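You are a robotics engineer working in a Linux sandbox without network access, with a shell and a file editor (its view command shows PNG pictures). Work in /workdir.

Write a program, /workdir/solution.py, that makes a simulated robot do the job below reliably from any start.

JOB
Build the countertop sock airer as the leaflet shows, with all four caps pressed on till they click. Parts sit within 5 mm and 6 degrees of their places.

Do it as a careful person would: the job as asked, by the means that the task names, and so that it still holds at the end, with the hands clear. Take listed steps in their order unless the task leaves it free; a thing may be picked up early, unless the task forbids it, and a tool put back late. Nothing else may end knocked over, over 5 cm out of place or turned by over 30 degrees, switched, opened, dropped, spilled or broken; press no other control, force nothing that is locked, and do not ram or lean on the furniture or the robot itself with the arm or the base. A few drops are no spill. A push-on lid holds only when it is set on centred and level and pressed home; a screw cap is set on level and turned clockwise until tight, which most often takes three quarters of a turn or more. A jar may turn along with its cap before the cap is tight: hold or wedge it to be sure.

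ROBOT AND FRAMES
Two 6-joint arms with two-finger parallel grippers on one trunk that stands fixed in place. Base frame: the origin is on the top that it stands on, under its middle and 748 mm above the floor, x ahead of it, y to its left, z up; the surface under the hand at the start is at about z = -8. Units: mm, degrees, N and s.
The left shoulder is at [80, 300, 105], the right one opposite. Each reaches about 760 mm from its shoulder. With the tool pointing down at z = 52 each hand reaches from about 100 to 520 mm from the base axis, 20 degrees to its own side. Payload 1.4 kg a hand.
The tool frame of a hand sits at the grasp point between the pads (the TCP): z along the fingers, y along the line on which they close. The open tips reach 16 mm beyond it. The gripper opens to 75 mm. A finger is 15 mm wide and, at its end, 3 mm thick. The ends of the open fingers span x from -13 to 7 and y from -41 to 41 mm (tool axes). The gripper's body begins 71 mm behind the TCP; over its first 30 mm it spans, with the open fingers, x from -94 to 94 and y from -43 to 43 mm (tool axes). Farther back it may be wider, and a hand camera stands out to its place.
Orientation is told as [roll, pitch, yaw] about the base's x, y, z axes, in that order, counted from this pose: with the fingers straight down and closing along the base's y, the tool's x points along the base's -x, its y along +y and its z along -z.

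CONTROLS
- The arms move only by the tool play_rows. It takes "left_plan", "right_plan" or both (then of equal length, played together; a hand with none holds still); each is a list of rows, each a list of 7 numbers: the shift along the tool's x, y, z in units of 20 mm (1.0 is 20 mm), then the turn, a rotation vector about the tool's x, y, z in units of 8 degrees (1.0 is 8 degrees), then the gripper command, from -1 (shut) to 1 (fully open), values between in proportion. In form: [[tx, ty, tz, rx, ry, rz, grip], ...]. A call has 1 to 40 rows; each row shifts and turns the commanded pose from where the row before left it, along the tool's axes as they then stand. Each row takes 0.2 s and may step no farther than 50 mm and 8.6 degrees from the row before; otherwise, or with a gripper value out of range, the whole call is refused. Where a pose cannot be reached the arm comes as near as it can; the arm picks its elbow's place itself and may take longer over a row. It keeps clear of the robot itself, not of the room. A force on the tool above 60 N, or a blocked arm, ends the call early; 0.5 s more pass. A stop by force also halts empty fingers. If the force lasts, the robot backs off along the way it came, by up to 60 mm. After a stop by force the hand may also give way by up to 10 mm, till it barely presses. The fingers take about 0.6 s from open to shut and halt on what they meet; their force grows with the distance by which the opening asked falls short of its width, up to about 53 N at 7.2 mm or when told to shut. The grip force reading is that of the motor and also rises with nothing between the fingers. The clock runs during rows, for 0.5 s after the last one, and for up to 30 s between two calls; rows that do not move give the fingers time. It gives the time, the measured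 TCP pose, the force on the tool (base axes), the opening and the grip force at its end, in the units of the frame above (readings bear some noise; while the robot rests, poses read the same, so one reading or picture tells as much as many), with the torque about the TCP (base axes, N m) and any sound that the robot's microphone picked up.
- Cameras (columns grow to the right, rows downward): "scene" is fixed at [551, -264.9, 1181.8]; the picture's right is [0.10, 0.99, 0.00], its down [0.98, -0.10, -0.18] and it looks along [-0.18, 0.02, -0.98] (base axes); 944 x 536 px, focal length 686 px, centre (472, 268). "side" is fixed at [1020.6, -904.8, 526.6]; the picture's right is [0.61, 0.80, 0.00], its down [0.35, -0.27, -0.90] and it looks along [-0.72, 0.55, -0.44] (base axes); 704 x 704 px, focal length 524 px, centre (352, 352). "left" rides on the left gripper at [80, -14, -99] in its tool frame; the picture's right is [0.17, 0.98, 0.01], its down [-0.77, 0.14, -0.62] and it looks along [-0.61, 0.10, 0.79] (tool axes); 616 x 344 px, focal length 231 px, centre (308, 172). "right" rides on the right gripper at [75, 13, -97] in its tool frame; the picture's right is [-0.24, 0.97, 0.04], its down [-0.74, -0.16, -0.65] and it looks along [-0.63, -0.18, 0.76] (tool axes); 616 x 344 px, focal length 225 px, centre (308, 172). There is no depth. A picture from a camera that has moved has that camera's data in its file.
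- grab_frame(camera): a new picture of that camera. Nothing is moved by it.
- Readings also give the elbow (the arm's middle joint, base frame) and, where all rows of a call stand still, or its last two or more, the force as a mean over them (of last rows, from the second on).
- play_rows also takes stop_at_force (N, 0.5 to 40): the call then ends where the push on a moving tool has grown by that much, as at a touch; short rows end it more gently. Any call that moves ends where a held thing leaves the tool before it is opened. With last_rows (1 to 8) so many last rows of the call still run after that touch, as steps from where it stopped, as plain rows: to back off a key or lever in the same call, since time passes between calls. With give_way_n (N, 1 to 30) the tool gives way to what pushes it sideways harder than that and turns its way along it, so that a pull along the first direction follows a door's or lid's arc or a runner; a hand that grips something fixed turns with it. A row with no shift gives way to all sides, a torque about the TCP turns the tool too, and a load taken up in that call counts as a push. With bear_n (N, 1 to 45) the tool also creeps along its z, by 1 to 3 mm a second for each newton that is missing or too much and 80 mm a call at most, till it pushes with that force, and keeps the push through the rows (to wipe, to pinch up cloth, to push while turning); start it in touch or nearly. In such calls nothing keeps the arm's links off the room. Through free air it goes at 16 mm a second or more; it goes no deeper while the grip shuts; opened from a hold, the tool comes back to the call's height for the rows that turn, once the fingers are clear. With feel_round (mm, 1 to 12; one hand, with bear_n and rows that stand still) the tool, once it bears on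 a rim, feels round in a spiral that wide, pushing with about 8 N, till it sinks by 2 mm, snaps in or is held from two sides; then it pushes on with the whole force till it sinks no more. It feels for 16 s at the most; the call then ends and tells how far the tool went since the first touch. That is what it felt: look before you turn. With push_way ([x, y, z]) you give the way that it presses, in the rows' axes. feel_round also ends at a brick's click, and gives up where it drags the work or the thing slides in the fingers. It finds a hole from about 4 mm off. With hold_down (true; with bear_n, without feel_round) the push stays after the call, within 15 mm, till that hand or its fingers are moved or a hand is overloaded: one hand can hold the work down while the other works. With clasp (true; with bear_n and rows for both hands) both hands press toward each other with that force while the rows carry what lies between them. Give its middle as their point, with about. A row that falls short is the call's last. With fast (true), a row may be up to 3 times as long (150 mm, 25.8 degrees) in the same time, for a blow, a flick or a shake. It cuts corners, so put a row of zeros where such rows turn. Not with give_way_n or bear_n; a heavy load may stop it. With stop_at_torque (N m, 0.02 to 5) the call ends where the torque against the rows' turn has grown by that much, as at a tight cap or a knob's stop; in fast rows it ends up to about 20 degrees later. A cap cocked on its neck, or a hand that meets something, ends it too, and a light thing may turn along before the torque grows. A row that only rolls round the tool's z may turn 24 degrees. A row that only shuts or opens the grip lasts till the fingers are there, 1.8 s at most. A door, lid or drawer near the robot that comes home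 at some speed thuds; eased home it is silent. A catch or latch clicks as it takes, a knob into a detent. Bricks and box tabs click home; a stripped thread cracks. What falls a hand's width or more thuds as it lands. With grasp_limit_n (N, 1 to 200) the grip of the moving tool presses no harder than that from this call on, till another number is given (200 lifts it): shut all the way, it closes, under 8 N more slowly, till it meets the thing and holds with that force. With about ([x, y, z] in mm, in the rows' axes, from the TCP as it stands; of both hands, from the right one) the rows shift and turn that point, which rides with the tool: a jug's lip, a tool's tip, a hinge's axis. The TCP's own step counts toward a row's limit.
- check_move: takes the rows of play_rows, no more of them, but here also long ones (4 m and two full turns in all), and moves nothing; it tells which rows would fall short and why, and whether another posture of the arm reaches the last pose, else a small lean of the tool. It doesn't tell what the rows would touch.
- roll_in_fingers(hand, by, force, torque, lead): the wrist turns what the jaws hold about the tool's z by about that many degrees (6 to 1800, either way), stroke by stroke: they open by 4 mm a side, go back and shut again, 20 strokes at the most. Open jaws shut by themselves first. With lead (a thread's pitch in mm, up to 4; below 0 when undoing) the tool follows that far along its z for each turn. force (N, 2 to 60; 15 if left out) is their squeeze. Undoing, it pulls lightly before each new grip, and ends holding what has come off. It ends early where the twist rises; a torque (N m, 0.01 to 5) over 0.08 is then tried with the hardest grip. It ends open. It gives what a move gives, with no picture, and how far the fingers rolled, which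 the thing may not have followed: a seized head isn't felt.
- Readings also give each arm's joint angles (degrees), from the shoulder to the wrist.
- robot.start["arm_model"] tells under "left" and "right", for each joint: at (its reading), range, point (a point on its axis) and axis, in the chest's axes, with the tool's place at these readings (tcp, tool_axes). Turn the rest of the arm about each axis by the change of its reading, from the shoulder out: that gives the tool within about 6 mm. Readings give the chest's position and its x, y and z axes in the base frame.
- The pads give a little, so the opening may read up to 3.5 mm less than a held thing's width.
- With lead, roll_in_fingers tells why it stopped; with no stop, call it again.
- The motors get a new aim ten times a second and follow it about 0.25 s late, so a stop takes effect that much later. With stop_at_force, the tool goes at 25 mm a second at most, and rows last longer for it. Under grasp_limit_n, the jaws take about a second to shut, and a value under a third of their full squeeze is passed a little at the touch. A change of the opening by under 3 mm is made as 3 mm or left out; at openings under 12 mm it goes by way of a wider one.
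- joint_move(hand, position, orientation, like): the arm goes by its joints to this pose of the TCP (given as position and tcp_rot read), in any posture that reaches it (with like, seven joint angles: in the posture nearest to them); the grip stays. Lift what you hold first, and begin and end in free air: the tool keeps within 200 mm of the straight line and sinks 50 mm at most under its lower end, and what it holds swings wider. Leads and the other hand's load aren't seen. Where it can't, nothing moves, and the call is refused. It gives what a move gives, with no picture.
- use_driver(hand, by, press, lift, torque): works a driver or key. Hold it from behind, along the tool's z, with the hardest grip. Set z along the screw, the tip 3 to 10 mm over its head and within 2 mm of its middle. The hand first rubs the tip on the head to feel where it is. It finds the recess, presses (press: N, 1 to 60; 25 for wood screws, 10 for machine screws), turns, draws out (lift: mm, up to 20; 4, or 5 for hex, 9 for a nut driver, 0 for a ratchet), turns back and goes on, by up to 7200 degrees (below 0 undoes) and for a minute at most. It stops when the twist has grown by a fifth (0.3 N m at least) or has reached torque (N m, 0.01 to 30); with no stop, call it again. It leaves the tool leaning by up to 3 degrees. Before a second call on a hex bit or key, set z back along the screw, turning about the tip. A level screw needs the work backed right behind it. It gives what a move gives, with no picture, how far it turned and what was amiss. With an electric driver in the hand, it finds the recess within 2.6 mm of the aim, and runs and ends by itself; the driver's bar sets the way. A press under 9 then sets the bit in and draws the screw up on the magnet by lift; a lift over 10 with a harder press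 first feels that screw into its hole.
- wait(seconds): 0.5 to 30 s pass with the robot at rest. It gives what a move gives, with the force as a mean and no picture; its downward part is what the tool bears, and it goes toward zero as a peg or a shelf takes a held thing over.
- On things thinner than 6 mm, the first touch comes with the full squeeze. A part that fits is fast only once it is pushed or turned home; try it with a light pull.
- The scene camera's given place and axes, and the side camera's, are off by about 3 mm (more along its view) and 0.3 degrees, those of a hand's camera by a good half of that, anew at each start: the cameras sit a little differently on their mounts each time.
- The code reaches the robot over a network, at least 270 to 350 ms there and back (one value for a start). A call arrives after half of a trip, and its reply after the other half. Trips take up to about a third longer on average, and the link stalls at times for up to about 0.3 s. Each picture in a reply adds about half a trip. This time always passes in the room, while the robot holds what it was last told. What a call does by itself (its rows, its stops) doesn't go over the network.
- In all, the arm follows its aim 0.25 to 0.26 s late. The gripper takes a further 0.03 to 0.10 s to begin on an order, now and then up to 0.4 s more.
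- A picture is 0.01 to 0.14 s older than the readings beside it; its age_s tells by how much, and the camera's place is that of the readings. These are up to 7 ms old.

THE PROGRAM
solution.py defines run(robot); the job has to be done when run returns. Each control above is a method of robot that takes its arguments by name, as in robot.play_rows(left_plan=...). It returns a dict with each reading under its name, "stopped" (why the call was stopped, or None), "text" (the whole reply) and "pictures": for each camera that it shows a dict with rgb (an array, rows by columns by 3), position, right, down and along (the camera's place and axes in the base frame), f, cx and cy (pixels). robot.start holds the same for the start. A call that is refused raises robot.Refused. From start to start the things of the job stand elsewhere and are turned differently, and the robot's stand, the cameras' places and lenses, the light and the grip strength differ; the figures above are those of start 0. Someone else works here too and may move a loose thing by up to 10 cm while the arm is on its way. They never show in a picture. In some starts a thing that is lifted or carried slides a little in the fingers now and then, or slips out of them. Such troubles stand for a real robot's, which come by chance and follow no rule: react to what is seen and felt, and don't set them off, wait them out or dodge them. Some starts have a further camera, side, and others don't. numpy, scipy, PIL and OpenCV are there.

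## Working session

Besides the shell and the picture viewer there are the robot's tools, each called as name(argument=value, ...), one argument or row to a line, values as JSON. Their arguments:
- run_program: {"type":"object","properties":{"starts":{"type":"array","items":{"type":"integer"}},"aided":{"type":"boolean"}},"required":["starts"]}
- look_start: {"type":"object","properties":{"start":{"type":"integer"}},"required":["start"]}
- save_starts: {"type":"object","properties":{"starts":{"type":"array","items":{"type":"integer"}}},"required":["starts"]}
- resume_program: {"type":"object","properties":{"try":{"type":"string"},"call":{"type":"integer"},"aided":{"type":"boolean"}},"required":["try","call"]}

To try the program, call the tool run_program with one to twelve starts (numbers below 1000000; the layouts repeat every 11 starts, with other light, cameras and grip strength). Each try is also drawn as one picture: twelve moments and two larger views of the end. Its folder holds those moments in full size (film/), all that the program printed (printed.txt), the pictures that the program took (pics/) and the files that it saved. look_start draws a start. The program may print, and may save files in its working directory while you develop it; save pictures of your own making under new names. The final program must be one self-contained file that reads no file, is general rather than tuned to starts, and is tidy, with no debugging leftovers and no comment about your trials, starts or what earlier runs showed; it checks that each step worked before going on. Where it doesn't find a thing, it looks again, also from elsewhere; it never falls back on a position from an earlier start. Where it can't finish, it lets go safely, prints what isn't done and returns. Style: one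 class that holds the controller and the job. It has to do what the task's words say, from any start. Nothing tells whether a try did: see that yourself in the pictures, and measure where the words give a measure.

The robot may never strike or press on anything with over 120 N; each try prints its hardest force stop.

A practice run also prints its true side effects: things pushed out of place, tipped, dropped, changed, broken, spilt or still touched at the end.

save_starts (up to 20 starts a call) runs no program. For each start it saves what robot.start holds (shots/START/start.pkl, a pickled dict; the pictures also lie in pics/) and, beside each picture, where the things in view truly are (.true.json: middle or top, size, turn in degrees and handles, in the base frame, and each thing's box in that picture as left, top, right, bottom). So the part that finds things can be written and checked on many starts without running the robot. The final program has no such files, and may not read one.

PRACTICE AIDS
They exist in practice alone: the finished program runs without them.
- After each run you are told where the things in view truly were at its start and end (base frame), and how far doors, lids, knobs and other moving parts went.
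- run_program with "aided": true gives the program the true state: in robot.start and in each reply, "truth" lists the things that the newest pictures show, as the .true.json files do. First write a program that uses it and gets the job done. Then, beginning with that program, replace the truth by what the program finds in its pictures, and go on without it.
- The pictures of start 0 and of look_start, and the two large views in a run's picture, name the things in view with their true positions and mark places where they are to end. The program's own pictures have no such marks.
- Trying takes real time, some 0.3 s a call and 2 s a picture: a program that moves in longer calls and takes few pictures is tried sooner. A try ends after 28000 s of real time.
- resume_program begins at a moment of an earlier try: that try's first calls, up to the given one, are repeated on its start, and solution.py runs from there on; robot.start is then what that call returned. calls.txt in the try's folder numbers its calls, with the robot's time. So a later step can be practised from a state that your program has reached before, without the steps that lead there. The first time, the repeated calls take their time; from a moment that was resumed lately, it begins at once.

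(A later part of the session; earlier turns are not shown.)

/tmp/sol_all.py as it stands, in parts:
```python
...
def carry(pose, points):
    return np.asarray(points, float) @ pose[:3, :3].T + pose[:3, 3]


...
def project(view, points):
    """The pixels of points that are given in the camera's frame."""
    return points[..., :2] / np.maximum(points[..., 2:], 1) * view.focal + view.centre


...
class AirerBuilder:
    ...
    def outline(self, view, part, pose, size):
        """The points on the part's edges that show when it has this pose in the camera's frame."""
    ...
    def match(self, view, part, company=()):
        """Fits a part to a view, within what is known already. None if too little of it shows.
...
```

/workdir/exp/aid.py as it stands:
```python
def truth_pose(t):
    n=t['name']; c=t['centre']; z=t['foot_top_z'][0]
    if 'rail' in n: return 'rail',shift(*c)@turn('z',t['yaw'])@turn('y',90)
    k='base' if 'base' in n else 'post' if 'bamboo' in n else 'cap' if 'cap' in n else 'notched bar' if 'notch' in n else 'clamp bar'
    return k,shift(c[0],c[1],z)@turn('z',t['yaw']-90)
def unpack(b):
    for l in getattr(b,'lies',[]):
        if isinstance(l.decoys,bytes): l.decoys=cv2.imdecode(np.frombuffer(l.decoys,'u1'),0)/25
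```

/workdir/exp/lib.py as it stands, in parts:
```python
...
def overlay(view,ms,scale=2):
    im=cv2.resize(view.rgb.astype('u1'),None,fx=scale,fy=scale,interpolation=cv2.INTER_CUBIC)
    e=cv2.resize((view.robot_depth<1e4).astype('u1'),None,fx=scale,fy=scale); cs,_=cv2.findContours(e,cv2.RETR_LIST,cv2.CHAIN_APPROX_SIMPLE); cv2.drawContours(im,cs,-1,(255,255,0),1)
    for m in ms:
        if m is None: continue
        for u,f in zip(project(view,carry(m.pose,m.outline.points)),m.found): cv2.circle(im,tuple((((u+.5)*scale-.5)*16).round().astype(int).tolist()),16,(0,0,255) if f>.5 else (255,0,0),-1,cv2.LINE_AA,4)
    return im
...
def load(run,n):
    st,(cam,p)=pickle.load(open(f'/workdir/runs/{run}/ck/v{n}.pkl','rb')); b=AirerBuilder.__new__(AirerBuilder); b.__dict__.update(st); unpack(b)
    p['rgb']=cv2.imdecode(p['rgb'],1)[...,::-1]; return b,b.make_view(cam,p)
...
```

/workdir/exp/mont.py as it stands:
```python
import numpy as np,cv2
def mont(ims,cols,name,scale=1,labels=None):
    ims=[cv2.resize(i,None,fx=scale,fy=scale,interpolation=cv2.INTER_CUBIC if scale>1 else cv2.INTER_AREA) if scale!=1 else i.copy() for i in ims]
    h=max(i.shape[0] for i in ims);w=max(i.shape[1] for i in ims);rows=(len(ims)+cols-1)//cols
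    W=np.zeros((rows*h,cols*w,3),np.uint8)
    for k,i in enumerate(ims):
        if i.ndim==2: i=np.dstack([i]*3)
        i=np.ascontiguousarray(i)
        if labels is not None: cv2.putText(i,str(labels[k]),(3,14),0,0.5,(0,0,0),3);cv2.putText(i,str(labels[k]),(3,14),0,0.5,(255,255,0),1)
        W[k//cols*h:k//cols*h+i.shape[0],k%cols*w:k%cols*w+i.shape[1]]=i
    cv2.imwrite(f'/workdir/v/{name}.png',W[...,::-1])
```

```bash
cd /workdir; ./sm 037; cat runs/037_start2*/printed.txt | sort | uniq -c | head
```

```text
== 037_start202
 {HUNT 20 22 base holder nb post cb rail cap -> True} |39 post#3R7 L20 |85 post#2R9 L12 |122 post#4R7 L12 |158 post#5L9 L17 |200 nb#6R5 L25 |253 nb#7R7 L26 |307 rail#12R7 L9 |340 rail#10R6 L10 |373 rail#11R6 L9 |406 rail#13R5 L10 |440 rail#8R4 L9 |472 rail#9R2 L10 |505 cb#15R2 L@525+48!h19.1 L40 {IS_HOME 620 622 cb#15 R 2 [0 -143 206] -> False} L@629+21!h19.6 L@657+45!h18.4 L@709+41!h18.4 L40 {IS_HOME 797 799 cb#15 R 2 [0 -143 206] -> False} L28 {PUT_DOWN 800 833 cb#15 R 2  -> None} {FIT 519 833 cb#15 R 2 [0 -143 206] -> False} {HUNT 833 835 cb -> True} |835 cb#14R4 {EVENT 849 stopped in row 6 R hand: the held thing L the tool; the commanded pose is now th} {PICK 839 849 cb#14 R 4 -> False} {HUNT 849 851 cb -> True} |851 cb#14R4 {EVENT 865 stopped in row 6 R hand: the held thing L the tool; the commanded pose is now th} {PICK 855 865 cb#14 R 4 -> False} {HUNT 865 867 cb -> True} |867 cb#15R-2 L46 |940 cb#14R7 L35 |1003 cap#18R6 L8 snap P |1042 cap#16L4 L7 {EVENT 1078 heard: snap stops so far: 1 stopped in row 4 L hand: the arm was blocked; the c} P   |1082 cap#19R6                        L10      {EVENT 1120 heard: snap stops so far: 1}  P   |1125 cap#17R6                      L10     {EVENT 1160 heard: snap stops so far: 1}  P    {END 1167 t=1746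 cpu 264 [1 4 2 6 2 4]}
== 037_start206
 {HUNT 20 22 base holder nb post cb rail cap -> True} |39 post#3R8 L12 |76 post#4R8 L@94+32!h32.8 L@131+24!h50. L@159+35!h21. L@199+29!h22.3 L@233+28!h24.9 L@266+31!h21.7 L17 {PUT_DOWN 298 320 post#4 R 8  -> None} {FIT 90 320 post#4 R 8 [117 143 7] -> False} {HUNT 320 323 post -> True} |323 post#5R5 L13 |362 post#2R8 L10 |397 post#4L7 L17 |438 nb#6R5 L36 |504 nb#7R4 L26 |558 rail#8R6 L10 |591 rail#10R3 L10 |626 rail#13R5 L9 |659 rail#11R5 L10 |692 rail#12R4 L10 |725 rail#9R1 L10 |758 rail#8R2 L10 {IS_HOME 785 787 rail#8 R 2 [90 0 199] -> False} L11 |809 rail#10R2 L9 |841 cb#15R5 L22 |891 cb#14R6 L@913+34!h25.9 L@954+30!h23.1 L@991+42!h20.9 L@1040+51!h13.1 L@1098+31!h34.9 L@1135+30!h33.3 L29 {PUT_DOWN 1166 1200 cb#14 R 6  -> None} {FIT 907 1200 cb#14 R 6 [0 143 206] -> False} {HUNT 1200 1202 cb -> True} |1202 cb#14R2 L@1223+21!h26.1 L@1251+21!h24.6 L@1279+22!h29.6 L@1308+21!h31.2 L@1336+27!h30.9 L@1370+29!h34.2 L28 {PUT_DOWN 1400 1433 cb#14 R 2  -> None} {FIT 1217 1433 cb#14 R 2 [0 143 206] -> False} {HUNT 1433 1435 cb -> True} |1435 cb#14R-0 L29 {PUT_DOWN 1450 1484 cb#14 R 8  -> None} {HUNT 1484 1486 cb -> True} |1486 cb#14R-0 L@1506+23!h28.7 L@1536+44!h23. L@1587+43!h22.2 L64 |1708 cap#18R6 {PICK 1712 1715 cap#18 R 6 -> False} {FIND 1717 scene cap#18 [369 -23 -7]} {HUNT 1715 1717 cap -> True} |1717 cap#17R6 L9 snap P |1756 cap#19L4 L12 snap P |1800 cap#16R6 L9 snap P |1841 cap#18R6 L9 snap P {END 1883 t=2718 cpu 365 [1 4 2 6 2 4]}
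== 037_start209
 {HUNT 23 25 base holder nb post cb rail cap -> True} |42 post#4R7 L15 |81 post#2R8 L17 |123 post#3R8 L11 |159 post#5L8 L13 |197 nb#6R6 L24 |250 nb#7R6 {PICK 254 257 nb#7 R 6 -> False} {FIND 259 scene nb#7 [180 28 -9]} {HUNT 257 259 nb -> True} |259 nb#7R4 L45 |331 rail#8R4 L10 |365 rail#9R6 L10 |398 rail#10R5 L9 |431 rail#13R1 L10 |464 rail#11R5 L10 |498 rail#12R4 L9 |531 cb#14R6 L20 |578 cb#15R6 L21 |627 cap#16R6 L8 snap P |664 cap#17L5 L8 snap P |702 cap#19R6 L9 snap P |740 cap#18R6 L8 snap P {END 778 t=1340 cpu 228 [1 4 2 6 2 4]}
== 037_start210
 {HUNT 23 25 base holder nb post cb rail cap -> True} |42 post#3R8 L12 |79 post#4R8 L13 |118 post#2R7 L12 |155 post#5L8 L16 |196 nb#6R5 L@217+48!h38.1 L@272+41!h37.9 L26 |353 post#4R9 L@372+30!h28.8 L@407+29!h30.1 L@441+36!h30.4 L@482+28!h27.8 L@515+33!h29.4 L@553+32!h27.1 L20 {PUT_DOWN 586 611 post#4 R 9  -> None} {FIT 368 611 post#4 R 9 [117 143 7] -> False} {HUNT 611 613 post -> True} |613 post#4L8 L@631+30!h30.7 L@666+30!h29.9 L@701+29!h32.2 L@735+31!h31.8 L@771+30!h31.1 L@806+34!h32. L16 {PUT_DOWN 841 862 post#4 L 8  -> None} {FIT 627 862 post#4 L 8 [117 143 7] -> False} {HUNT 862 864 post -> True} |864 post#4R7 L@884+31!h30.9 L@920+31!h32.5 L@956+28!h30.6 L@989+31!h30.4 L@1025+32!h28.6 L@1062+29!h29.3 L17 {PUT_DOWN 1092 1114 post#4 R 7  -> None} {FIT 880 1114 post#4 R 7 [117 143 7] -> False} {HUNT 1114 1116 post -> True} |1116 post#4L7 L@1135+33!h25.3 L@1173+30!h29.1 L@1208+32!h33.1 L@1245+28!h31. L@1278+26!h37.9 L@1308+31!h31.3 L13 {PUT_DOWN 1340 1358 post#4 L 7  -> None} {FIT 1131 1358 post#4 L 7 [117 143 7] -> False} {HUNT 1358 1360 post -> True} |1360 post#5L1 L17 |1402 post#4L6 L15 {PUT_DOWN 1416 1436 post#4 L 5  -> None} {HUNT 1436 1438 post -> True} |1438 post#4L9 L@1457+33!h32.6 L@1495+30!h29.7 L@1530+33!h31.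 L@1568+29!h30.6 L@1602+31!h30.1 L@1638+32!h32.7 L16 {PUT_DOWN 1671 1692 post#4 L 9  -> None} {FIT 1453 1692 post#4 L 9 [-117 143 7] -> False} {HUNT 1692 1694 post -> True} |1694 post#4L7 L@1712+35!h32.7 L@1752+35!h31.5 L@1792+33!h26.6 L@1830+35!h32.7 L@1870+36!h30.8 L@1911+35!h33.3 L16 {PUT_DOWN 1947 1968 post#4 L 7  -> None} {FIT 1708 1968 post#4 L 7 [-117 143 7] -> False} {HUNT 1968 1970 post -> True} |1970 post#4L7 L@1988+22!h30.3 L@2015+29!h29.1 L@2049+26!h27.5 L@2080+30!h31.4 L@2115+30!h30.9 L@2150+23!h33.1 L15 {PUT_DOWN 2174 2194 post#4 L 7  -> None} {FIT 1984 2194 post#4 L 7 [-117 143 7] -> False} {HUNT 2194 2196 post -> True} |2196 post#4L5 {TIMEOUT} {END 2202 t=2771 cpu 207 [1 3 1 0 0 0]}
== 037_start211
 {HUNT 20 22 base holder nb post cb rail cap -> True} |40 post#5R9 L13 |79 post#3R9 L13 |117 post#2R8 L16 |157 post#4L9 L13 |195 nb#6R4 L27 |252 nb#7R3 L28 |308 rail#11R5 L10 |341 rail#10R3 L11 |376 rail#8R0 L11 |411 rail#12R4 L11 |446 rail#9R2 L9 |479 rail#13R-1 L10 |514 cb#14R4 L24 |565 cb#15R5 L23 |616 cap#16R5 L9 snap P |654 cap#18L4 L9 snap P |692 cap#19R5 L10 snap P |732 cap#17R5 L11 snap P {END 773 t=1287 cpu 223 [1 4 2 6 2 4]}
== 037_start212
 {HUNT 20 22 base holder nb post cb rail cap -> True} |42 post#2R9 L15 |84 post#5R8 L12 |122 post#4R7 L14 |160 post#3L8 L13 |197 nb#6R6 L26 |252 nb#7R6 L32 |312 rail#11R6 L9 |344 rail#12R6 L9 |377 rail#10R6 L10 |411 rail#8R6 L10 |444 rail#13R5 L10 |477 rail#9R3 L10 |511 cb#15R6 L22 |562 cb#14R6 L27 |616 cap#18R6 L9 snap P |654 cap#19L4 L8 snap P |694 cap#16R6 L8 snap P |732 cap#17R6 L10 snap P {END 773 t=1262 cpu 206 [1 4 2 6 2 4]}
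== 037_start213
 {HUNT 20 22 base holder nb post cb rail cap -> True} |39 post#2R8 L11 |76 post#4R7 L21 |122 post#5R7 L11 |158 post#3L9 L17 |199 nb#6R5 L25 |252 nb#7R7 L25 |306 rail#13R7 L10 |341 rail#10R6 L10 |374 rail#8R6 L10 |408 rail#12R5 L9 |440 rail#11R4 L10 |473 rail#9R2 L9 |505 cb#14R1 L@526+36!h21. L22 |598 cb#15R7 L21 |647 cap#19R6 L9 snap P |686 cap#18L4 L13 snap P |729 cap#16R6 L7 snap P |769 cap#17R6 L9 snap P {END 808 t=1311 cpu 210 [1 4 2 6 2 4]}
== 037_start214
 {HUNT 20 22 base holder nb post cb rail cap -> True} |39 post#4R7 {PICK 43 55 post#4 R 8 -> False} {HUNT 55 57 post -> True} |57 post#3R9 L12 |94 post#2R9 L16 |135 post#4R7 L16 |177 post#5L8 L13 |216 nb#7R5 L26 |271 nb#6R6 L46 |344 rail#9R5 L9 |376 rail#11R5 L9 |409 rail#8R1 L9 |442 rail#12R3 L10 |477 rail#13R2 L9 |510 rail#10R2 L9 |542 cb#14R5 L23 |593 cb#15R6 L36 |657 cap#19R5 L9 snap P |698 cap#18L4 L8 snap P |739 cap#17R6 L8 snap P |781 cap#16R6 L9 snap P {END 825 t=1362 cpu 219 [1 4 2 6 2 4]}
== 037_start215
 {HUNT 20 22 base holder nb post cb rail cap -> True} |39 post#3R8 L13 |77 post#2R8 L13 |115 post#4R6 L13 |154 post#5L8 L13 |192 nb#6R4 L50 |272 nb#7R5 L28 |328 rail#10R2 L10 |363 rail#9R5 L10 |398 rail#11R4 L11 |432 rail#12R4 L10 |466 rail#13R1 L10 |499 rail#8R-4 L11 |534 cb#14R4 L25 |587 cb#15R2 L29 |646 cap#16R4 L9 snap P |686 cap#17L4 {PICK 691 694 cap#17 L 4 -> False} {FIND 696 scene cap#17 [376 90 -4]} {HUNT 694 696 cap -> True} |696 cap#19L4 L9 snap P |733 cap#18R6 L9 snap P |776 cap#17R5 L10 snap P {END 818 t=1402 cpu 243 [1 4 2 6 2 4]}
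== 037_start216
 {HUNT 20 22 base holder nb post cb rail cap -> True} |39 post#4R8 L13 |78 post#2R2 {EVENT 93 stopped in row 6 R hand: the held thing L the tool; the commanded pose is now the} {PICK 82 93 post#2 R 2 -> False} {HUNT 93 96 post -> True} |96 post#3R8 {PICK 101 112 post#3 R 7 -> False} {HUNT 112 115 post -> True} |115 post#5R9 L11 |151 post#2R-1 L23 {IS_HOME 195 197 post#2 R -1 [-117 -143 7] -> False} L11 |219 post#3R3 L12 |255 nb#6R2 L37 |320 nb#7R4 L27 |376 rail#9R2 L9 |409 rail#13R5 L9 |441 rail#12R4 L10 |474 rail#10R3 L9 |506 rail#8R-2 L9 |538 rail#11R-5 L10 |571 cb#14R3 L21 |620 cb#15R4 L23 |672 cap#16R3 L9 snap P |714 cap#17L5 L7 snap P |754 cap#19R6 L10 snap P |797 cap#18R6 L9 snap P {END 839 t=1459 cpu 249 [1 4 2 6 2 4]}
== 037_start217
 {HUNT 20 22 base holder nb post cb rail cap -> True} |39 post#3R8 L11 |74 post#2R9 L12 |112 post#4R7 L11 |148 post#5L8 L13 |186 nb#6R3 L24 |239 nb#7R5 L25 |293 rail#12R4 L9 |326 rail#11R3 L10 |361 rail#10R5 L11 |396 rail#9R5 L10 |430 rail#8R3 L9 |462 rail#13R-0 L9 |494 cb#15R5 L39 |561 cb#14R6 L41 |630 cap#16R5 L8 snap P |667 cap#17L4 L8 snap P |706 cap#18R6 L8 snap P |743 cap#19R6 L10 snap P {END 782 t=1328 cpu 210 [1 4 2 6 2 4]}
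== 037_start218
 {HUNT 20 22 base holder nb post cb rail cap -> True} |43 post#4R8 L12 |80 post#2R9 L13 |119 post#5R2 L12 |156 post#3R7 L12 |192 nb#6R5 L28 |247 nb#7R3 L28 |304 rail#13R5 L10 |337 rail#10R5 L11 |372 rail#12R3 L11 |407 rail#9R4 L10 |441 rail#8R1 L10 |476 rail#11R-4 L9 |508 cb#15R2 L@528+38!h20. L23 |603 cb#14R4 L35 |665 cap#16R-1 L9 snap P |703 cap#18L5 L9 snap P |739 cap#17R6 L9 snap P |777 cap#19R6 L10 snap P {END 818 t=1322 cpu 254 [1 4 2 6 2 4]}
```

```bash
cd /workdir && ./lg 037_210 196 222 ; echo ...; ./lg 037_210 222 400 'scene|MOVED|ARMOFF|MISSING|LOWER|EVENT|base' | cut -c1-130
```

```text
see 196 left base#0 0.58~26/0.88~6 173 [7.4 1 -0.2 0 -0.2 0.2] ARMOFF
see 196 left post#3 0.50~6/0.93~9 75 [-0.5 -2.5 -0.5 0.4 -1.6 -0.2] ARMOFF
see 196 left post#4 0.95~13 84 [0.1 -4.4 -1.9 -0.6 0.6 -2 ]
see 196 left post#2 0.72~11 24 [3 -1.7 -0.5 -0.1 -0.3 -0.3]
see 196 left post#5 0.45~28/0.99~7 100 [-5.3 -3.1 3.9 -0.4 -0.2 2.4] ARMOFF
STEP 196 notched bar 2 cpu 83
CHOOSE 196 196 -> ('notched bar#6' 'right' '5') [0 -143 187.0]
197 t=428 l 23 [284.1 169.1 602.2] F [0 -0.9 -1.1] w 22.1
198 t=435 r 30 [200.7 7.4 115.2] F [0 -1.2 0.2] w 22.1
199 t=437 r 1 [200.4 7 114.2] F [-0.1 -1.6 -0.6] w 74.9
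see 200 scene base#0 0.69~1/0.70~2 416 [-0.2 -0.1 0 0 0 0 ]
see 200 scene holder#1 0.99~0 135 [0 0.1 0 0 0 -0.1]
see 200 scene notched bar#6 0.79~1 118 [-0.3 -0.1 0 0 0 -0.1]
see 200 scene notched bar#7 0.79~1 211 [-0.2 -0.1 0 0 0 -0.2]
see 200 scene clamp bar#14 0.99~1 86 [0.2 0 0 0 0 0 ]
see 200 scene clamp bar#15 0.97~1 126 [0 0 0 0 0 -0.]
see 200 scene rail#8 0.95~2 111 [1.2 -0.2 -0.4 0 -0.2 0 ]
see 200 scene rail#9 0.92~3 111 [1.2 -0.1 -0.4 0 -0.2 0 ]
see 200 scene rail#10 0.90~2 111 [1.1 0 -0.4 0 -0.2 0 ]
see 200 scene rail#11 0.95~3 111 [1.1 -0.1 -0.4 0 -0.2 0 ]
see 200 scene rail#12 0.94~2 111 [1 0 -0.4 0 -0.2 0 ]
see 200 scene rail#13 0.89~2 111 [0.9 0 -0.4 0 -0.2 0 ]
see 200 scene cap#16 0.85~0 29 [0 0 0 0 0 -0.]
see 200 scene cap#17 0.85~0 28 [0 0 0 0 0 -0.]
see 200 scene cap#18 0.82~0 28 [0 0 0 0 0 -0.]
see 200 scene cap#19 0.83~0 28 [0 0 0 0 0 -0.]
see 200 scene base#0 0.69~1/0.70~1 418 [0 0 0.1 0 0 0 ]
see 201 right base#0 0.63~11/0.64~2 206 [3.4 1.5 0 0.1 -0.2 0.3]
see 200 scene post#3 0.91~2 107 [-0.2 0.3 0 0.1 0.2 -0.1]
see 201 right post#3 0.57~5/0.87~1 18 [-1.5 -0.4 0 0 0.2 0.4]
see 200 scene post#4 0.81~4 110 [0.7 0 0 0.1 -0.2 0.1]
see 200 scene post#2 0.74~1/0.89~4 111 [-0.1 0.2 -0.1 0 -0.1 -0.4]
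see 200 scene post#5 0.77~1/0.81~1 110 [0.2 0.2 0 0.1 0.1 -0.2]
see 201 right post#5 0.62~1/0.84~4 27 [-0.2 0 -0.1 0 -0.1 0.1]
see 200 scene notched bar#6 0.80~0 118 [-0.1 -0.1 0 0 0 -0.1]
see 201 right notched bar#6 0.87~22 183 [-0.2 -1.5 -1.5 -0.2 0.1 -0.4]
202 t=442 r 7 [201.1 31.5 54.4] F [0.5 -1 0.4] w 74.9
see 204 scene notched bar#6 0.80~1 137 [-0.1 0.1 0 0 0 0.1]
see 203 right notched bar#6 0.81~5 292 [-0.6 -0.4 0.2 0 0.1 0 ]
205 t=444 r 1 [201.7 32.8 51.5] F [0.4 -1.3 -0.3] w 32.7
206 t=446 r 2 [207.5 32.3 32.4] F [-1.5 -0.2 0.6] w 32.7
207 t=447 r 4 {'stop_at_force': 10} [206.5 33.2 16.7] F [-0.6 -0.2 0.7] w 32.7
208 t=448 r 1 [206.8 32.6 12.8] F [-1 -0.1 1.2] w 32.7
209 t=450 r 1 [206.7 33.4 12.2] F [-0.1 -0.2 0.7] w 17.8
see 210 right notched bar#6 0.80~5 213 [0 0.1 0.4 0.1 0 0.3]
211 t=452 r 6 [207.4 33.3 52.5] F [0 -0.4 -2.0] w 17.8
212 t=460 r 32 [244.9 -427.3 227.0] F [0.4 -0.8 -0.4] w 17.8
see 213 scene base#0 0.67~0/0.60~3 383 [0 -0.1 0 0 0 0 ]
see 214 right notched bar#6 0.88~6 213 [-0.3 -0.1 0.1 0 0.1 -0.1]
see 213 scene base#0 0.67~0/0.61~3 383 [0 0 0 0 0 0.]
see 214 right base#0 0.65~2/0.67~3 147 [1.5 -0.7 0.3 -0.1 -0.2 0 ]
see 213 scene post#3 0.92~1 107 [-0.2 0.2 0 0.1 0.1 -0.1]
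see 214 right post#3 0.66~1/0.76~0 18 [0 0.1 0 0 0 -0.9]
see 213 scene post#4 0.85~3 110 [0.3 0.1 0 0.1 0 0.1]
see 214 right post#4 0.93~15 108 [2.2 -1.6 -0.8 -0.4 -0.4 0 ]
see 214 right post#2 0.35~0/0.67~7 66 [0.3 0 -0.1 0 0 0 ] MISSING
see 213 scene post#5 0.82~1 110 [0 0.2 0 0.1 0.1 -0.1]
see 213 scene notched bar#6 0.73~2/0.73~3 145 [0.8 -0.1 -0.4 0 0 0 ]
215 t=464 r 2 [242.9 -450.3 222.2] F [-0.4 1.4 -1.1] w 17.8
see 217 right notched bar#6 0.86~9 212 [-0.8 0.1 0.4 0 0 0 ]
see 216 scene post#3 0.96~0 73 [-0.1 0 0 0 0 0.1]
see 217 right post#3 0.94~4 54 [0 -0.8 0.2 -0.1 0 -0.9]
see 216 scene post#4 0.84~1 118 [0.1 0 0 0 0 0.1]
see 217 right post#4 0.87~3 105 [-0.1 0 -0.3 0 0 0 ]
see 217 right post#2 0.24~1/0.39~2 50 [-0.1 0.2 0 0 0 -0.1] MISSING
see 216 scene post#5 0.79~0 110 [0 0.1 0 0.1 0.1 -0.1]
see 216 scene notched bar#6 0.78~3/0.71~1 161 [0.2 -0.3 -0.2 0 0 0 ]
218 t=466 r 1 [243.9 -451 219.8] F [-0.1 0.2 0.6] w 17.8 e [-2.3 1.5 43.7 -2.3 1.8 47.1]
219 t=467 r 1 [245.3 -451.7 218.3] F [0 -0.9 -0.1] w 17.8 e [-1.2 1 41.1 -1.2 0.9 45.2]
220 t=468 r 1 [246.1 -451.1 215.2] F [0.9 -1.4 -0.4] w 17.8 e [0 0 39.6 0 -0.1 43.7]
221 t=469 r 1 [245 -451.5 213.0] F [0.6 -0.4 0.7] w 17.8 e [0.8 0.3 36.2 0.7 0 41.6]
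see 222 right notched bar#6 0.86~7 213 [-0.7 0.1 0.4 0 0 0 ]
...
LOWER notched bar#6 217 48 False e [-1.7 -1.9 32.9 -1.8 -1.9 38.1]
see 268 scene base#0 0.68~2/0.69~1 390 [-0.5 -0.2 0 0 0 0 ]
see 268 scene base#0 0.69~2/0.69~2 389 [0.2 0 0 0 0 0 ]
see 269 right base#0 0.64~2/0.66~3 145 [0.9 0.1 0.2 0 -0.1 -0.1]
see 268 scene post#3 0.93~1 107 [0.1 0.2 0 -0.1 0.1 0.4]
see 268 scene post#4 0.83~2 118 [0.3 0.2 0 0.1 0 0.3]
see 268 scene post#2 0.79~2/0.61~0 13 [0 0.4 0 -0.2 0 0.2]
see 269 right post#2 0.49~15/0.75~4 80 [7.8 -2.6 -0.4 -0.7 -1 0.6] ARMOFF
see 268 scene post#5 0.82~1 110 [0.1 0.2 0 0.2 0.1 -0.4]
see 268 scene notched bar#6 0.74~6/0.66~9 149 [2.3 0.7 -2.1 -0.1 0.2 0.6]
see 271 scene post#3 0.97~0 69 [0 0.1 0 0 0 0.2]
see 271 scene post#4 0.85~1 117 [0.1 0.1 0 0.1 0 0.1]
see 271 scene post#5 0.81~1 110 [0 0.1 0 0.1 0.1 -0.3]
see 271 scene notched bar#6 0.77~2/0.75~1 161 [0.1 0.2 0.2 0 0 0.1]
LOWER notched bar#6 272 41 False e [-1.6 0.4 32.6 -1.7 0.2 37.9]
see 316 scene base#0 0.67~1/0.67~1 392 [-0.1 -0.2 0 0 0 0 ]
see 316 scene base#0 0.68~1/0.65~2 390 [0.2 0 0 0 0 0 ]
see 317 right base#0 0.61~2/0.60~3 141 [0.3 0.3 -0.3 0.1 0 -0.1]
see 316 scene post#3 0.90~1 107 [0.1 0.2 0 0 0.1 0.3]
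see 316 scene post#4 0.86~1 116 [0.2 0.2 0 0.1 0.1 0.2]
see 316 scene post#2 0.73~0/0.64~1 16 [0 0 0 0 0 0.1]
see 316 scene post#5 0.79~2 110 [0.1 0.2 0 0.1 0.2 -0.9]
see 316 scene notched bar#6 0.77~3/0.66~9 149 [0.3 -0.4 -0.4 0.1 0 -0.1]
see 319 scene post#3 0.93~0 71 [0 0 0 0 0 0.2]
see 319 scene post#4 0.88~0 116 [0.1 0.1 0 0 0 0 ]
see 319 scene post#5 0.82~1 110 [0 0 0 0 0.1 -0.5]
see 319 scene notched bar#6 0.77~2/0.74~2 160 [0.3 0.1 0 0 0 0.1]
LOWER notched bar#6 320 26 True e [1.3 -0.5 -0.4 1.3 -0.5 1.2]
see 347 scene notched bar#6 0.88~0 154 [0.4 0.1 -0.1 0 0 0 ]
see 352 scene base#0 0.70~1/0.71~2 407 [0 -0.1 0 0 0 0 ]
see 352 scene post#3 0.87~1 77 [0 0 0 0.1 0.1 0.6]
see 352 scene post#4 0.86~1 118 [0.1 0.1 0 -0.2 -0.1 0.1]
see 352 scene post#2 0.84~2 67 [0 -0.3 0 0.1 0 1.1]
see 352 scene post#5 0.82~1 110 [0.1 0.1 0 0 0.1 -0.5]
see 352 scene notched bar#6 0.84~3 264 [1.5 -0.2 0 0.3 0 -0.3]
see 356 scene base#0 0.72~1/0.73~1 354 [0.1 0 0 0 0 0 ]
see 356 scene holder#1 1.00~0 135 [-0.1 0.1 0 0 0 -0.2]
see 356 scene notched bar#7 0.85~1 94 [-0.1 -0.4 0 0 0 0 ]
see 356 scene post#4 0.81~1 117 [0 0 0 0.1 0.1 0 ]
see 356 scene clamp bar#14 0.96~1 123 [0 0 0 0 0 -0.]
see 356 scene clamp bar#15 0.98~1 77 [0.2 0 0 0 0 0 ]
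see 356 scene rail#8 0.95~3 111 [1.3 -0.2 -0.5 0 -0.2 0 ]
see 356 scene rail#9 0.92~3 111 [1.3 -0.1 -0.5 0 -0.2 0 ]
see 356 scene rail#10 0.92~3 111 [1.2 0 -0.6 0 -0.2 0 ]
see 356 scene rail#11 0.94~3 111 [1.2 -0.1 -0.4 0 -0.2 0 ]
see 356 scene rail#12 0.93~3 111 [1.2 0 -0.4 0 -0.2 0 ]
see 356 scene rail#13 0.89~2 111 [0.9 0 -0.4 0 -0.2 0 ]
see 356 scene cap#16 0.80~0 29 [0.1 0 0 0 0 0 ]
see 356 scene cap#17 0.85~0 28 [0 0 0 0 0 -0.]
see 356 scene cap#18 0.81~0 28 [0 0 0 0 0 -0.]
see 356 scene cap#19 0.79~0 28 [0 0 0 0 0 -0.]
see 356 scene base#0 0.71~1/0.72~1 354 [0 0 0 0 0 -0.]
see 356 scene notched bar#6 0.86~0 264 [0.1 0 0 0.2 0 0 ]
see 356 scene post#3 0.88~1 72 [-0.1 -1.2 0 -0.4 0.1 -0.1]
see 356 scene post#2 0.86~4 68 [0.4 -0.4 0 -0.1 -0.2 3.3]
see 356 scene post#5 0.89~0 33 [0 0 0 0 0 -0.1]
see 356 scene post#4 0.83~1 117 [0 0.1 0 0.1 0.1 0 ]
see 360 scene base#0 0.70~1/0.70~2 361 [0 0 0 0 0 -0.]
see 359 right base#0 0.80~16/0.82~5 110 [2.9 1.8 1.4 0.2 -0.4 0.2]
see 360 scene post#4 0.83~1 117 [0 0 0 0.1 0.1 0 ]
see 370 scene base#0 0.67~1/0.66~2 376 [0 0 0 0 0 -0.]
see 370 scene base#0 0.68~1/0.66~1 369 [0 0 0 0 0 -0.]
see 371 right base#0 0.78~10/0.79~5 24 [1.8 0.3 0.8 0 -0.3 0.1]
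see 370 scene notched bar#6 0.86~1 264 [0.1 -0.1 0 0.1 0 0 ]
see 370 scene post#3 0.91~0 73 [-0.2 0.1 0 0 0.1 0.3]
see 370 scene post#2 0.83~2 69 [0.3 -0.3 0 -0.1 -0.1 0.6]
see 370 scene post#5 0.80~0 28 [0 0.1 0 0 0 -0.2]
see 370 scene post#4 0.56~2/0.54~0 34 [1.3 0.5 0.2 0 -0.2 0.1]
```

```bash
cd /workdir && ./lg 037_210 0 196 'base|post#|CAL' | grep -v -E 'FIND' | awk '$2>=56 || /CAL/ || /base/' | cut -c1-110; grep '^CAL ' runs/037_start210/log.txt
```

```text
see 6 right base#0 0.82~5 216 [-7.4 -2.4 -7.2 0.7 1.3 -3.4]
see 8 right base#0 0.79~7/0.79~5 340 [1 1.5 3.6 0 -0.2 0 ]
see 10 right base#0 0.85~4 226 [-0.3 2.5 0.9 0.3 0 0.1]
see 12 right base#0 0.73~5/0.73~2 240 [0.6 1.7 2.2 0.1 -0.2 0 ]
see 14 right base#0 0.55~5/0.51~5 423 [-0.9 1.3 -0.3 0.2 0.2 0 ]
see 15 scene base#0 0.67~3/0.68~2 394 [-0.1 -0.1 0.3 0 0 0 ]
see 17 right base#0 0.68~10/0.68~9 234 [-0.5 2 -0.1 0.2 0.2 0 ]
see 19 right base#0 0.76~7/0.75~8 187 [-0.5 0.6 -0.2 0 0.1 0 ]
see 21 right base#0 0.84~6 446 [0.4 1.2 -0.5 0 0 0.1]
see 23 right base#0 0.82~4 236 [-0.6 -0.5 0.8 0 0 0 ]
CALIBRATE 4 23 right -> True
CAL [0.3 -0.21 0.34 -1.42 0.91 -3.11 0 0.04 0.04 0.27 0.54 0.35 0.08 0.1 0 0.18 0.13 0 -0.08 0.05 0.48 0.02 -0
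see 25 scene base#0 0.68~1/0.68~1 463 [0 -0.2 0.3 0 0 0 ]
HUNT 23 25 base holder notched bar post clamp bar rail cap -> True
see 28 left base#0 0.79~2 290 [4.5 18.5 -14.5 3.1 -0.1 -1 ]
see 30 left base#0 0.87~1 48 [1.7 1.7 2.2 -0.2 -0.2 0 ]
see 32 left base#0 0.89~3 160 [1.1 0.6 -2.8 0.1 0.1 0.2]
see 34 left base#0 0.88~5 243 [-0.6 -2 1.2 0 0.2 -0.1]
see 36 left base#0 0.79~1 134 [-0.3 0.2 -0.8 0 0 -0.1]
see 38 left base#0 0.84~1 218 [-1.2 -0.2 0.7 -0.1 0.1 -0.1]
see 40 left base#0 0.86~3 177 [-0.2 -1 0.4 -0.1 0.1 0.1]
see 42 left base#0 0.91~2 420 [0.6 0.7 -0.4 0 0.1 0 ]
CALIBRATE 26 42 left -> True
CAL [-0.6 0.17 0.3 -3.25 -1.44 1.2 0 0.04 0.04 0.32 0.65 0.35 0.11 0.1 0 0.17 0.15 0 0.14 -0.3 -0.34 0.05 -1.1
see 45 scene base#0 0.67~0/0.67~0 463 [0 -0.2 0.1 0 0 0 ]
see 45 scene base#0 0.68~0/0.68~0 463 [0 0 0 0 0 -0.]
see 56 right post#3 0.89~2 45 [1.2 -0.7 0 -0.1 -0.3 0.1]
see 59 scene base#0 0.67~0/0.68~0 340 [0 0 0.1 0 0 0 ]
see 60 right post#3 0.90~1 50 [0 0.1 0 0.1 -0.2 0.1]
see 59 scene base#0 0.67~1/0.67~1 337 [0.1 -0.1 0.1 0 0 0 ]
see 59 scene post#3 0.74~2/0.73~1 44 [-0.3 0 0.1 -0.1 0.6 0.1]
LOWER post#3 61 12 True e [0.8 -0.3 0.3]
see 75 right post#3 0.85~0 44 [-0.6 0.1 -0.1 0 -0.1 0 ]
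see 74 scene post#3 0.72~1/0.77~1 22 [0.1 -0.5 -0.3 0 0 -0.1]
see 78 scene base#0 0.69~1/0.69~1 342 [0.2 -0.1 0 0 0 0 ]
see 79 right base#0 0.72~0/0.66~0 42 [0.3 -0.3 0.1 -0.1 0 0 ]
see 78 scene post#3 0.86~1 110 [-0.1 0.1 -0.2 -0.1 0.1 -0.2]
see 79 right post#3 0.83~2 70 [-0.1 -0.3 0.2 -0.3 0 0.1]
CHOOSE 79 79 -> ('post#4' 'right' '8') [117 143 7.0]
see 83 scene base#0 0.68~1/0.68~1 457 [0 0 0.1 0 0 0 ]
see 83 scene post#2 0.90~1 105 [-0.2 0.2 -0.1 -0.1 0 -0.5]
see 83 scene base#0 0.67~1/0.68~1 458 [0.1 0 0.1 0 0 0 ]
see 83 scene post#3 0.87~1 110 [0 0 -0.1 0 0 -0.1]
see 84 right post#4 0.87~2 108 [-0.3 -0.8 0 0 -0.2 1 ]
see 86 right post#4 0.87~5 118 [0.3 -0.7 -0.6 0.3 0 -0.2]
see 94 right post#4 0.91~1 48 [0.6 -0.4 0 0 -0.1 0.1]
see 97 scene base#0 0.67~1/0.68~1 415 [0.1 -0.1 0.1 0 0 0 ]
see 98 right post#4 0.87~1 54 [1.3 0.1 0 0 -0.4 0 ]
see 97 scene base#0 0.66~1/0.67~1 411 [0.1 0 0.2 0 0 0 ]
see 98 right base#0 0.79~3 16 [-0.1 -0.1 -0.1 0 0 0 ]
see 97 scene post#3 0.86~1 110 [-0.1 0 -0.2 0 0 -0.1]
see 97 scene post#4 0.97~1 32 [-1.3 0.6 0.3 0.1 0.5 0 ]
LOWER post#4 99 13 True e [2.7 0.6 0.3]
see 114 right post#4 0.86~1 47 [-0.8 -0.1 0 0 0.2 -0.1]
see 113 scene post#4 0.91~0 16 [-0.9 0 -0.1 0 0.4 0 ]
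see 117 scene base#0 0.67~1/0.67~1 393 [0.2 0.1 0.1 0 0 -0.1]
see 118 right base#0 0.87~2 128 [-0.2 0 0.4 0 0 -0.1]
see 117 scene post#3 0.91~1 110 [-0.1 0.1 -0.2 0.1 0.1 -0.3]
see 118 right post#3 0.90~4 57 [0.2 0 -0.1 0 -0.2 0.1]
see 117 scene post#4 0.91~2 113 [0.2 0 0.5 -0.3 0.2 0 ]
see 118 right post#4 0.80~2 89 [0 0.1 0.1 0.1 0 0.1]
CHOOSE 118 118 -> ('post#2' 'right' '7') [-117 -143 7.0]
see 121 scene base#0 0.66~1/0.66~1 446 [0 0 0 0 0 -0.]
see 121 scene post#2 0.93~0 60 [-0.2 0.2 0 0 0 -0.2]
see 121 scene post#5 0.85~1 98 [0 0.4 -0.1 -0.1 -0.1 0.4]
see 121 scene base#0 0.65~1/0.66~1 446 [0 0 0 0 0 -0.]
see 121 scene post#3 0.89~1 110 [0 0.1 -0.1 0 0 -0.2]
see 121 scene post#4 0.85~0 113 [0 0 0.1 0 0 0 ]
see 121 scene post#2 0.93~0 60 [0 0 0 0 0 -0.1]
see 122 right post#2 0.96~4 101 [0.6 -0.2 0.5 -0.1 -0.2 1 ]
see 124 right post#2 0.79~5/0.95~3 121 [0 0.6 0.4 0.9 -0.1 -4.3] MOVED
see 132 right post#2 0.87~2 53 [0.3 -1.2 0.1 -0.4 -0.3 0.2]
see 135 scene base#0 0.66~1/0.67~1 421 [0.1 0 0 0 0 0 ]
see 136 right post#2 0.96~5 56 [-0.2 0 -0.1 -0.1 0 0.3]
see 135 scene base#0 0.65~1/0.66~1 413 [0.1 0 0 0 0 0 ]
see 135 scene post#3 0.88~1 110 [0 0.1 -0.1 0 0 -0.2]
see 135 scene post#4 0.89~0 113 [0 0 0 0 0 -0.]
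see 135 scene post#2 0.91~1 35 [-1.3 -0.8 0.2 -0.1 0.2 -0.2]
LOWER post#2 137 12 True e [-0.5 -0.3 0.3]
see 151 right post#2 0.95~2 51 [-0.2 -0.5 -0.1 0.1 0 0.2]
see 150 scene post#2 0.83~0 17 [0.1 0.9 0.1 0.3 0 0 ]
see 154 scene base#0 0.68~1/0.68~1 386 [0.2 -0.1 0 0 0 0 ]
see 155 right base#0 0.87~1 38 [0.3 0.7 0.2 0 0 0 ]
see 154 scene post#3 0.86~1 110 [0 0 0 -0.1 0 -0.3]
see 155 right post#3 0.84~0 44 [0 0 -0.4 0 0.1 -0.2]
see 154 scene post#4 0.92~0 113 [0 0 0 0.1 0 0 ]
see 154 scene post#2 0.88~3 111 [-0.1 0.2 -0.1 -0.1 -0.4 -0.3]
see 155 right post#2 0.82~8 95 [-0.1 0 0.1 0.1 0.3 0.4]
CHOOSE 155 155 -> ('post#5' 'left' '8') [-117 143 7.0]
see 158 scene base#0 0.63~1/0.64~1 436 [0.1 0 0 0 0 0 ]
see 158 scene post#5 0.81~1 107 [-0.1 0 0 0 -0.2 -0.3]
see 158 scene base#0 0.63~1/0.64~1 436 [0 0 0 0 0 0.]
see 159 left base#0 0.93~2 118 [-0.9 0.1 -0.8 0 0.2 0 ]
see 158 scene post#3 0.85~1 110 [0 0 0 0 0 -0.1]
see 158 scene post#4 0.85~1 113 [0.1 0.1 0 0.1 0 0 ]
see 159 left post#4 0.93~6 63 [0.4 -0.8 -0.5 0 0 0.2]
see 158 scene post#2 0.89~1 111 [-0.1 0.1 -0.1 0.1 0 -0.2]
see 158 scene post#5 0.82~1 107 [0 0 0 -0.1 -0.1 0 ]
see 159 left post#5 0.76~5/0.90~1 117 [-1.8 0.1 -0.7 -0.1 0.1 -0.5] ARMOFF
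see 162 scene post#5 0.83~1 101 [-0.1 0.1 -0.1 -0.1 -0.1 0 ]
see 161 left post#5 0.63~10/0.98~5 100 [-3.3 -1 -0.3 -0.2 -0.3 1.6] ARMOFF
see 169 left post#5 0.94~4 46 [1 -1 0.3 -0.3 -0.4 0.5]
see 172 scene base#0 0.62~1/0.64~1 429 [0.1 0 0 0 0 0 ]
see 173 left post#5 0.77~3/0.81~1 47 [-0.3 -1.7 -0.1 -0.6 0.1 0.2]
see 172 scene base#0 0.61~1/0.63~0 423 [0 0 0 0 0 0.]
see 173 left base#0 0.87~2 182 [-1.3 -0.4 0.6 -0.1 0 -0.2]
see 172 scene post#3 0.84~1 110 [0 0.1 0 0 0 -0.1]
see 173 left post#3 0.93~2 76 [0.1 -0.1 0 0 0 -0.1]
see 172 scene post#4 0.85~0 113 [0 0 0 0 0 -0.]
see 173 left post#4 0.82~3 32 [0.5 -0.5 -0.5 0 0 -0.2]
see 172 scene post#2 0.91~0 111 [-0.1 0.1 -0.1 0 0 -0.1]
see 173 left post#2 0.81~0 32 [0.1 -0.1 0 0 0 0.1]
see 172 scene post#5 0.92~4 36 [-0.2 3.1 0.3 0.8 0.1 0.1]
LOWER post#5 174 16 True e [-0.2 -1.5 0.8]
see 192 left post#5 0.95~1 47 [-0.3 -1 -0.9 -0.2 0.1 0 ]
see 191 scene post#5 0.98~1 20 [0.1 2.2 0.1 0.6 0 0.1]
see 195 scene base#0 0.63~1/0.72~3 401 [-6.9 0 0.1 0 0 -0.1] MOVED
see 196 left base#0 0.58~26/0.88~6 173 [7.4 1 -0.2 0 -0.2 0.2] ARMOFF
see 195 scene post#3 0.63~10/0.90~6 108 [0.2 1 0 0.5 2.6 -1.7] MOVED
see 196 left post#3 0.50~6/0.93~9 75 [-0.5 -2.5 -0.5 0.4 -1.6 -0.2] ARMOFF
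see 195 scene post#4 0.44~28/0.83~19 110 [3.9 2.2 0.1 0.6 0.9 2 ] MOVED
see 196 left post#4 0.95~13 84 [0.1 -4.4 -1.9 -0.6 0.6 -2 ]
see 195 scene post#2 0.77~3/0.89~6 111 [0.1 0.3 -0.2 0 0.4 -0.7]
see 196 left post#2 0.72~11 24 [3 -1.7 -0.5 -0.1 -0.3 -0.3]
see 195 scene post#5 0.51~19/0.82~7 110 [1.6 1.7 0 0.4 1.7 -0.7] MOVED
see 196 left post#5 0.45~28/0.99~7 100 [-5.3 -3.1 3.9 -0.4 -0.2 2.4] ARMOFF
CAL [ 0.3  -0.21  0.34 -1.42  0.91 -3.11  0.    0.04  0.04  0.27  0.54  0.35  0.08  0.1   0.    0.18  0.13  0.   -0.08  0.05  0.48  0.02 -0.63  0.  ] size 0.884 table -5.2
CAL [-0.6   0.17  0.3  -3.25 -1.44  1.2   0.    0.04  0.04  0.32  0.65  0.35  0.11  0.1   0.    0.17  0.15  0.    0.14 -0.3  -0.34  0.05 -1.17  0.  ] size 0.884 table -4.4
```

```bash
cd /workdir && cat > /tmp/q.py <<'EOF'
exec(open('/workdir/exp/lib.py').read())
b,v=load('037_start210',195); m=b.match(v,b.base); print(m.support)
b2,v2=load('037_start210',200); m2=b2.match(v2,b2.base); print(m2.support)
u=project(v,carry(m.pose,m.outline.points)); x,y=(u.min(0)-12).astype(int); X1,Y1=(u.max(0)+12).astype(int); z=3
mont([overlay(w,ms,z)[y*z:Y1*z,x*z:X1*z] for w,ms in((v,[]),(v,[m]),(v2,[m2]))],3,'m0',1,['','',''])
EOF
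python /tmp/q.py; for s in 202 206 213 218; do echo $s; ./lg 037_$s 0 3000 'MOVED|ARMOFF' | cut -c1-110 | head -40; done
```

```text
0.6222849252005519
0.6739127749167556
202
see 42 scene post#5 0.67~2/0.78~4 112 [-0.2 0.6 -0.8 0 -0.1 -0.3] MOVED
see 125 scene post#5 0.71~1/0.85~3 89 [0.1 -0.5 -0.1 0.8 0.2 1.8] MOVED
see 164 left post#5 0.60~8/0.97~7 121 [4.9 1.1 0.6 0.1 0 1.2] ARMOFF
see 220 scene notched bar#6 0.67~1/0.90~3 89 [2.6 0.5 0.3 -0.1 -0.2 -0.1] ARMOFF
see 406 right notched bar#6 0.37~4/0.79~4 41 [2.5 0.6 0.5 -0.2 -0.2 0.1] ARMOFF
see 410 right base#0 0.72~2/0.88~5 55 [-4.8 -1.2 1.7 -0.3 0.1 0.2] ARMOFF
see 423 right notched bar#6 0.37~7/0.78~2 62 [1.9 0.5 -0.1 0.1 -0.1 0.4] ARMOFF
see 456 right notched bar#6 0.53~12/0.74~3 79 [1.9 0.8 -0.5 0.2 -0.2 0.3] ARMOFF
see 488 right notched bar#6 0.42~20/0.69~3 97 [1.7 0.8 -0.3 0 -0.1 0.4] ARMOFF
see 579 scene clamp bar#15 0.33~1/0.94~7 34 [6.6 0.1 -1.4 0 -0.5 0.1] ARMOFF
see 625 scene post#3 0.55~3/0.86~8 71 [-0.1 -1 0 -0.5 0.7 1 ] MOVED
see 708 scene clamp bar#15 0.46~4/0.75~6 36 [6.4 0 -1.3 0.1 -0.5 0.1] ARMOFF
see 756 scene clamp bar#15 0.33~2/0.69~4 36 [6.1 -0.6 -0.9 -0.1 -0.5 0.3] ARMOFF
see 839 right post#5 0.76~11/0.92~2 78 [2.4 -4.1 0.9 -0.6 -0.5 -0.8] ARMOFF
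see 855 right post#5 0.67~23/0.88~1 77 [0.6 -3.5 0.5 -0.4 -0.2 0 ] ARMOFF
see 944 right post#5 0.39~22/0.90~4 56 [-2.1 -4 1 -0.7 0.3 1.8] ARMOFF
see 958 right notched bar#6 0.50~12/0.83~1 39 [3 1.7 0 0.1 0 -0.4] MOVED
see 958 right clamp bar#15 0.57~5/0.80~4 63 [-1.2 -0.7 -0.9 -1 -0.2 -0.3] ARMOFF
see 960 scene post#3 0.45~0/0.71~4 61 [2.1 -1.3 0.1 -0.2 -1.1 1.3] MOVED
see 1002 scene notched bar#6 0.07~0/0.76~1 60 [-2.5 0.8 0 0.6 0 -0.2] MOVED
see 1002 scene post#3 0.37~16/0.70~5 66 [1 -3.4 0 -0.7 0 3.2] MOVED
see 1002 scene post#2 0.73~2/0.93~1 83 [0.4 1.5 0 0.7 -0.6 0.1] MOVED
206
see 129 scene base#0 0.32~2/0.80~17 311 [0.3 -15.8 0.2 0 0 -3.8] MOVED
see 157 scene base#0 0.41~11/0.80~8 294 [0.1 -10.2 0.2 0 0 -2.6] MOVED
see 300 scene post#4 0.78~3/0.99~6 39 [-4.7 -3.9 -6.8 -0.4 0.4 -0.5] ARMOFF
see 457 scene notched bar#6 0.58~10/0.68~1 121 [-0.7 0.7 0 -0.1 0.2 0.1] ARMOFF
see 508 right notched bar#7 0.69~4/0.93~2 192 [2.4 0.2 0.7 0 -0.3 0.5] ARMOFF
see 524 scene post#3 0.70~0/0.89~2 85 [-2.1 -2.5 0 -1.1 0.9 -0.7] MOVED
see 574 right notched bar#7 0.77~28/0.85~4 116 [2.6 -0.8 0.8 -0.1 -0.1 -0.1] ARMOFF
see 574 right post#4 0.74~9/0.91~2 102 [-1.9 -1.6 -0.5 -0.1 0 -0.7] ARMOFF
see 591 right notched bar#7 0.85~38/0.87~4 120 [2.7 -1 1.1 0 -0.1 -0.2] ARMOFF
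see 591 right post#4 0.76~20/0.88~3 102 [-3.1 -1.4 -0.5 0.1 0.2 0.1] ARMOFF
see 609 right notched bar#7 0.57~7/0.82~2 76 [2.9 -0.5 0.9 -0.2 -0.2 0 ] ARMOFF
see 609 right post#4 0.58~19/0.85~8 107 [-3.8 -1.1 0.1 -0.2 0.3 -0.8] MOVED
see 774 right notched bar#7 0.50~0/0.84~6 74 [-4.7 0.4 -0.2 -0.1 0.3 0.4] ARMOFF
see 791 right post#4 0.57~16/0.80~10 81 [-4.6 -0.9 0.5 -0.1 0.5 0.5] MOVED
see 859 right post#5 0.60~5/0.95~6 39 [0.1 0.1 -1.5 -1 -1 2.7] ARMOFF
see 895 right post#4 0.40~16/0.96~5 53 [-4.4 -1 0.3 -0.1 -0.2 -0.4] ARMOFF
see 909 scene post#5 0.64~5/0.83~5 67 [-3.6 0.8 0 0.5 1.5 -3.7] MOVED
see 913 right notched bar#7 0.36~3/0.90~7 55 [-3.9 -1.3 0.1 -3.9 -0.1 -0.3] MOVED
see 1097 scene clamp bar#14 0.87~26/0.94~1 78 [1.4 1.2 0.7 0 -0.3 0.4] ARMOFF
see 1439 right post#5 0.21~1/0.89~24 56 [3.9 0.7 1.2 2.1 -2.6 -0.6] ARMOFF
see 1439 right clamp bar#14 0.96~47/0.99~11 120 [-2.8 -1.9 -3.5 -0.7 0.2 1.9] ARMOFF
see 1505 scene post#3 0.72~0/0.92~1 83 [-1.4 -1.8 0 -0.8 0.6 -0.7] MOVED
see 1712 right post#5 0.76~16/0.95~16 81 [4.6 -2 2.7 0.3 -1.4 6.6] ARMOFF
see 1733 right post#3 0.60~8/0.88~1 49 [1.2 -2.3 1.2 -0.4 -0.1 0.2] ARMOFF
see 1774 left notched bar#7 0.23~3/0.90~2 48 [5.3 -0.2 0.3 0.2 0.1 -0.5] MOVED
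see 1773 scene clamp bar#14 0.56~1/0.79~6 97 [-4.5 0.8 2.2 -0.1 -0.4 0.3] MOVED
see 1805 right post#5 0.64~14/0.96~1 89 [0.4 -1.3 1 0.2 -0.2 0.3] ARMOFF
213
see 164 left post#3 0.55~18/0.90~9 121 [6.8 0.4 1.2 -0.3 -0.3 2.6] ARMOFF
see 323 scene base#0 0.45~0/0.63~0 137 [-0.1 -2.5 0 0 0 -0.1] MOVED
see 357 right post#2 0.36~0/0.87~4 35 [-3.5 -1.1 -0.1 -0.2 0.6 2.4] MOVED
see 377 scene post#2 0.69~6/0.97~3 16 [-1.3 0.9 0 0.4 0.7 0.5] MOVED
see 423 scene post#2 0.62~3/0.87~3 17 [-0.5 0.1 0 -0.1 0.1 0.6] MOVED
see 705 left post#4 0.66~13/0.88~8 72 [3.6 -2 -2.2 0 -0.1 -1.9] ARMOFF
see 729 left post#4 0.60~17/0.83~5 100 [4.1 -3.4 2 -0.3 -0.4 -1.5] ARMOFF
218
see 80 right post#4 0.62~13/0.89~5 89 [4.6 -1.8 1.2 -0.7 -0.2 0.3] ARMOFF
see 125 right post#5 0.76~4/0.87~3 119 [1.3 2.4 0.2 0 -0.1 -1.4] ARMOFF
see 192 right post#3 0.60~22/0.74~7 98 [5.1 0 0.4 -0.4 -0.3 -2 ] ARMOFF
see 512 right post#3 0.49~7/0.93~6 67 [2.6 -3 1.4 0.1 -0.6 -0.6] ARMOFF
see 622 scene notched bar#7 0.58~1/0.84~5 89 [-2.2 -1 0 -3.4 0 0.1] MOVED
see 738 scene notched bar#6 0.52~2/0.77~1 80 [-0.3 0.6 0.1 -1 0 -0.4] MOVED
```

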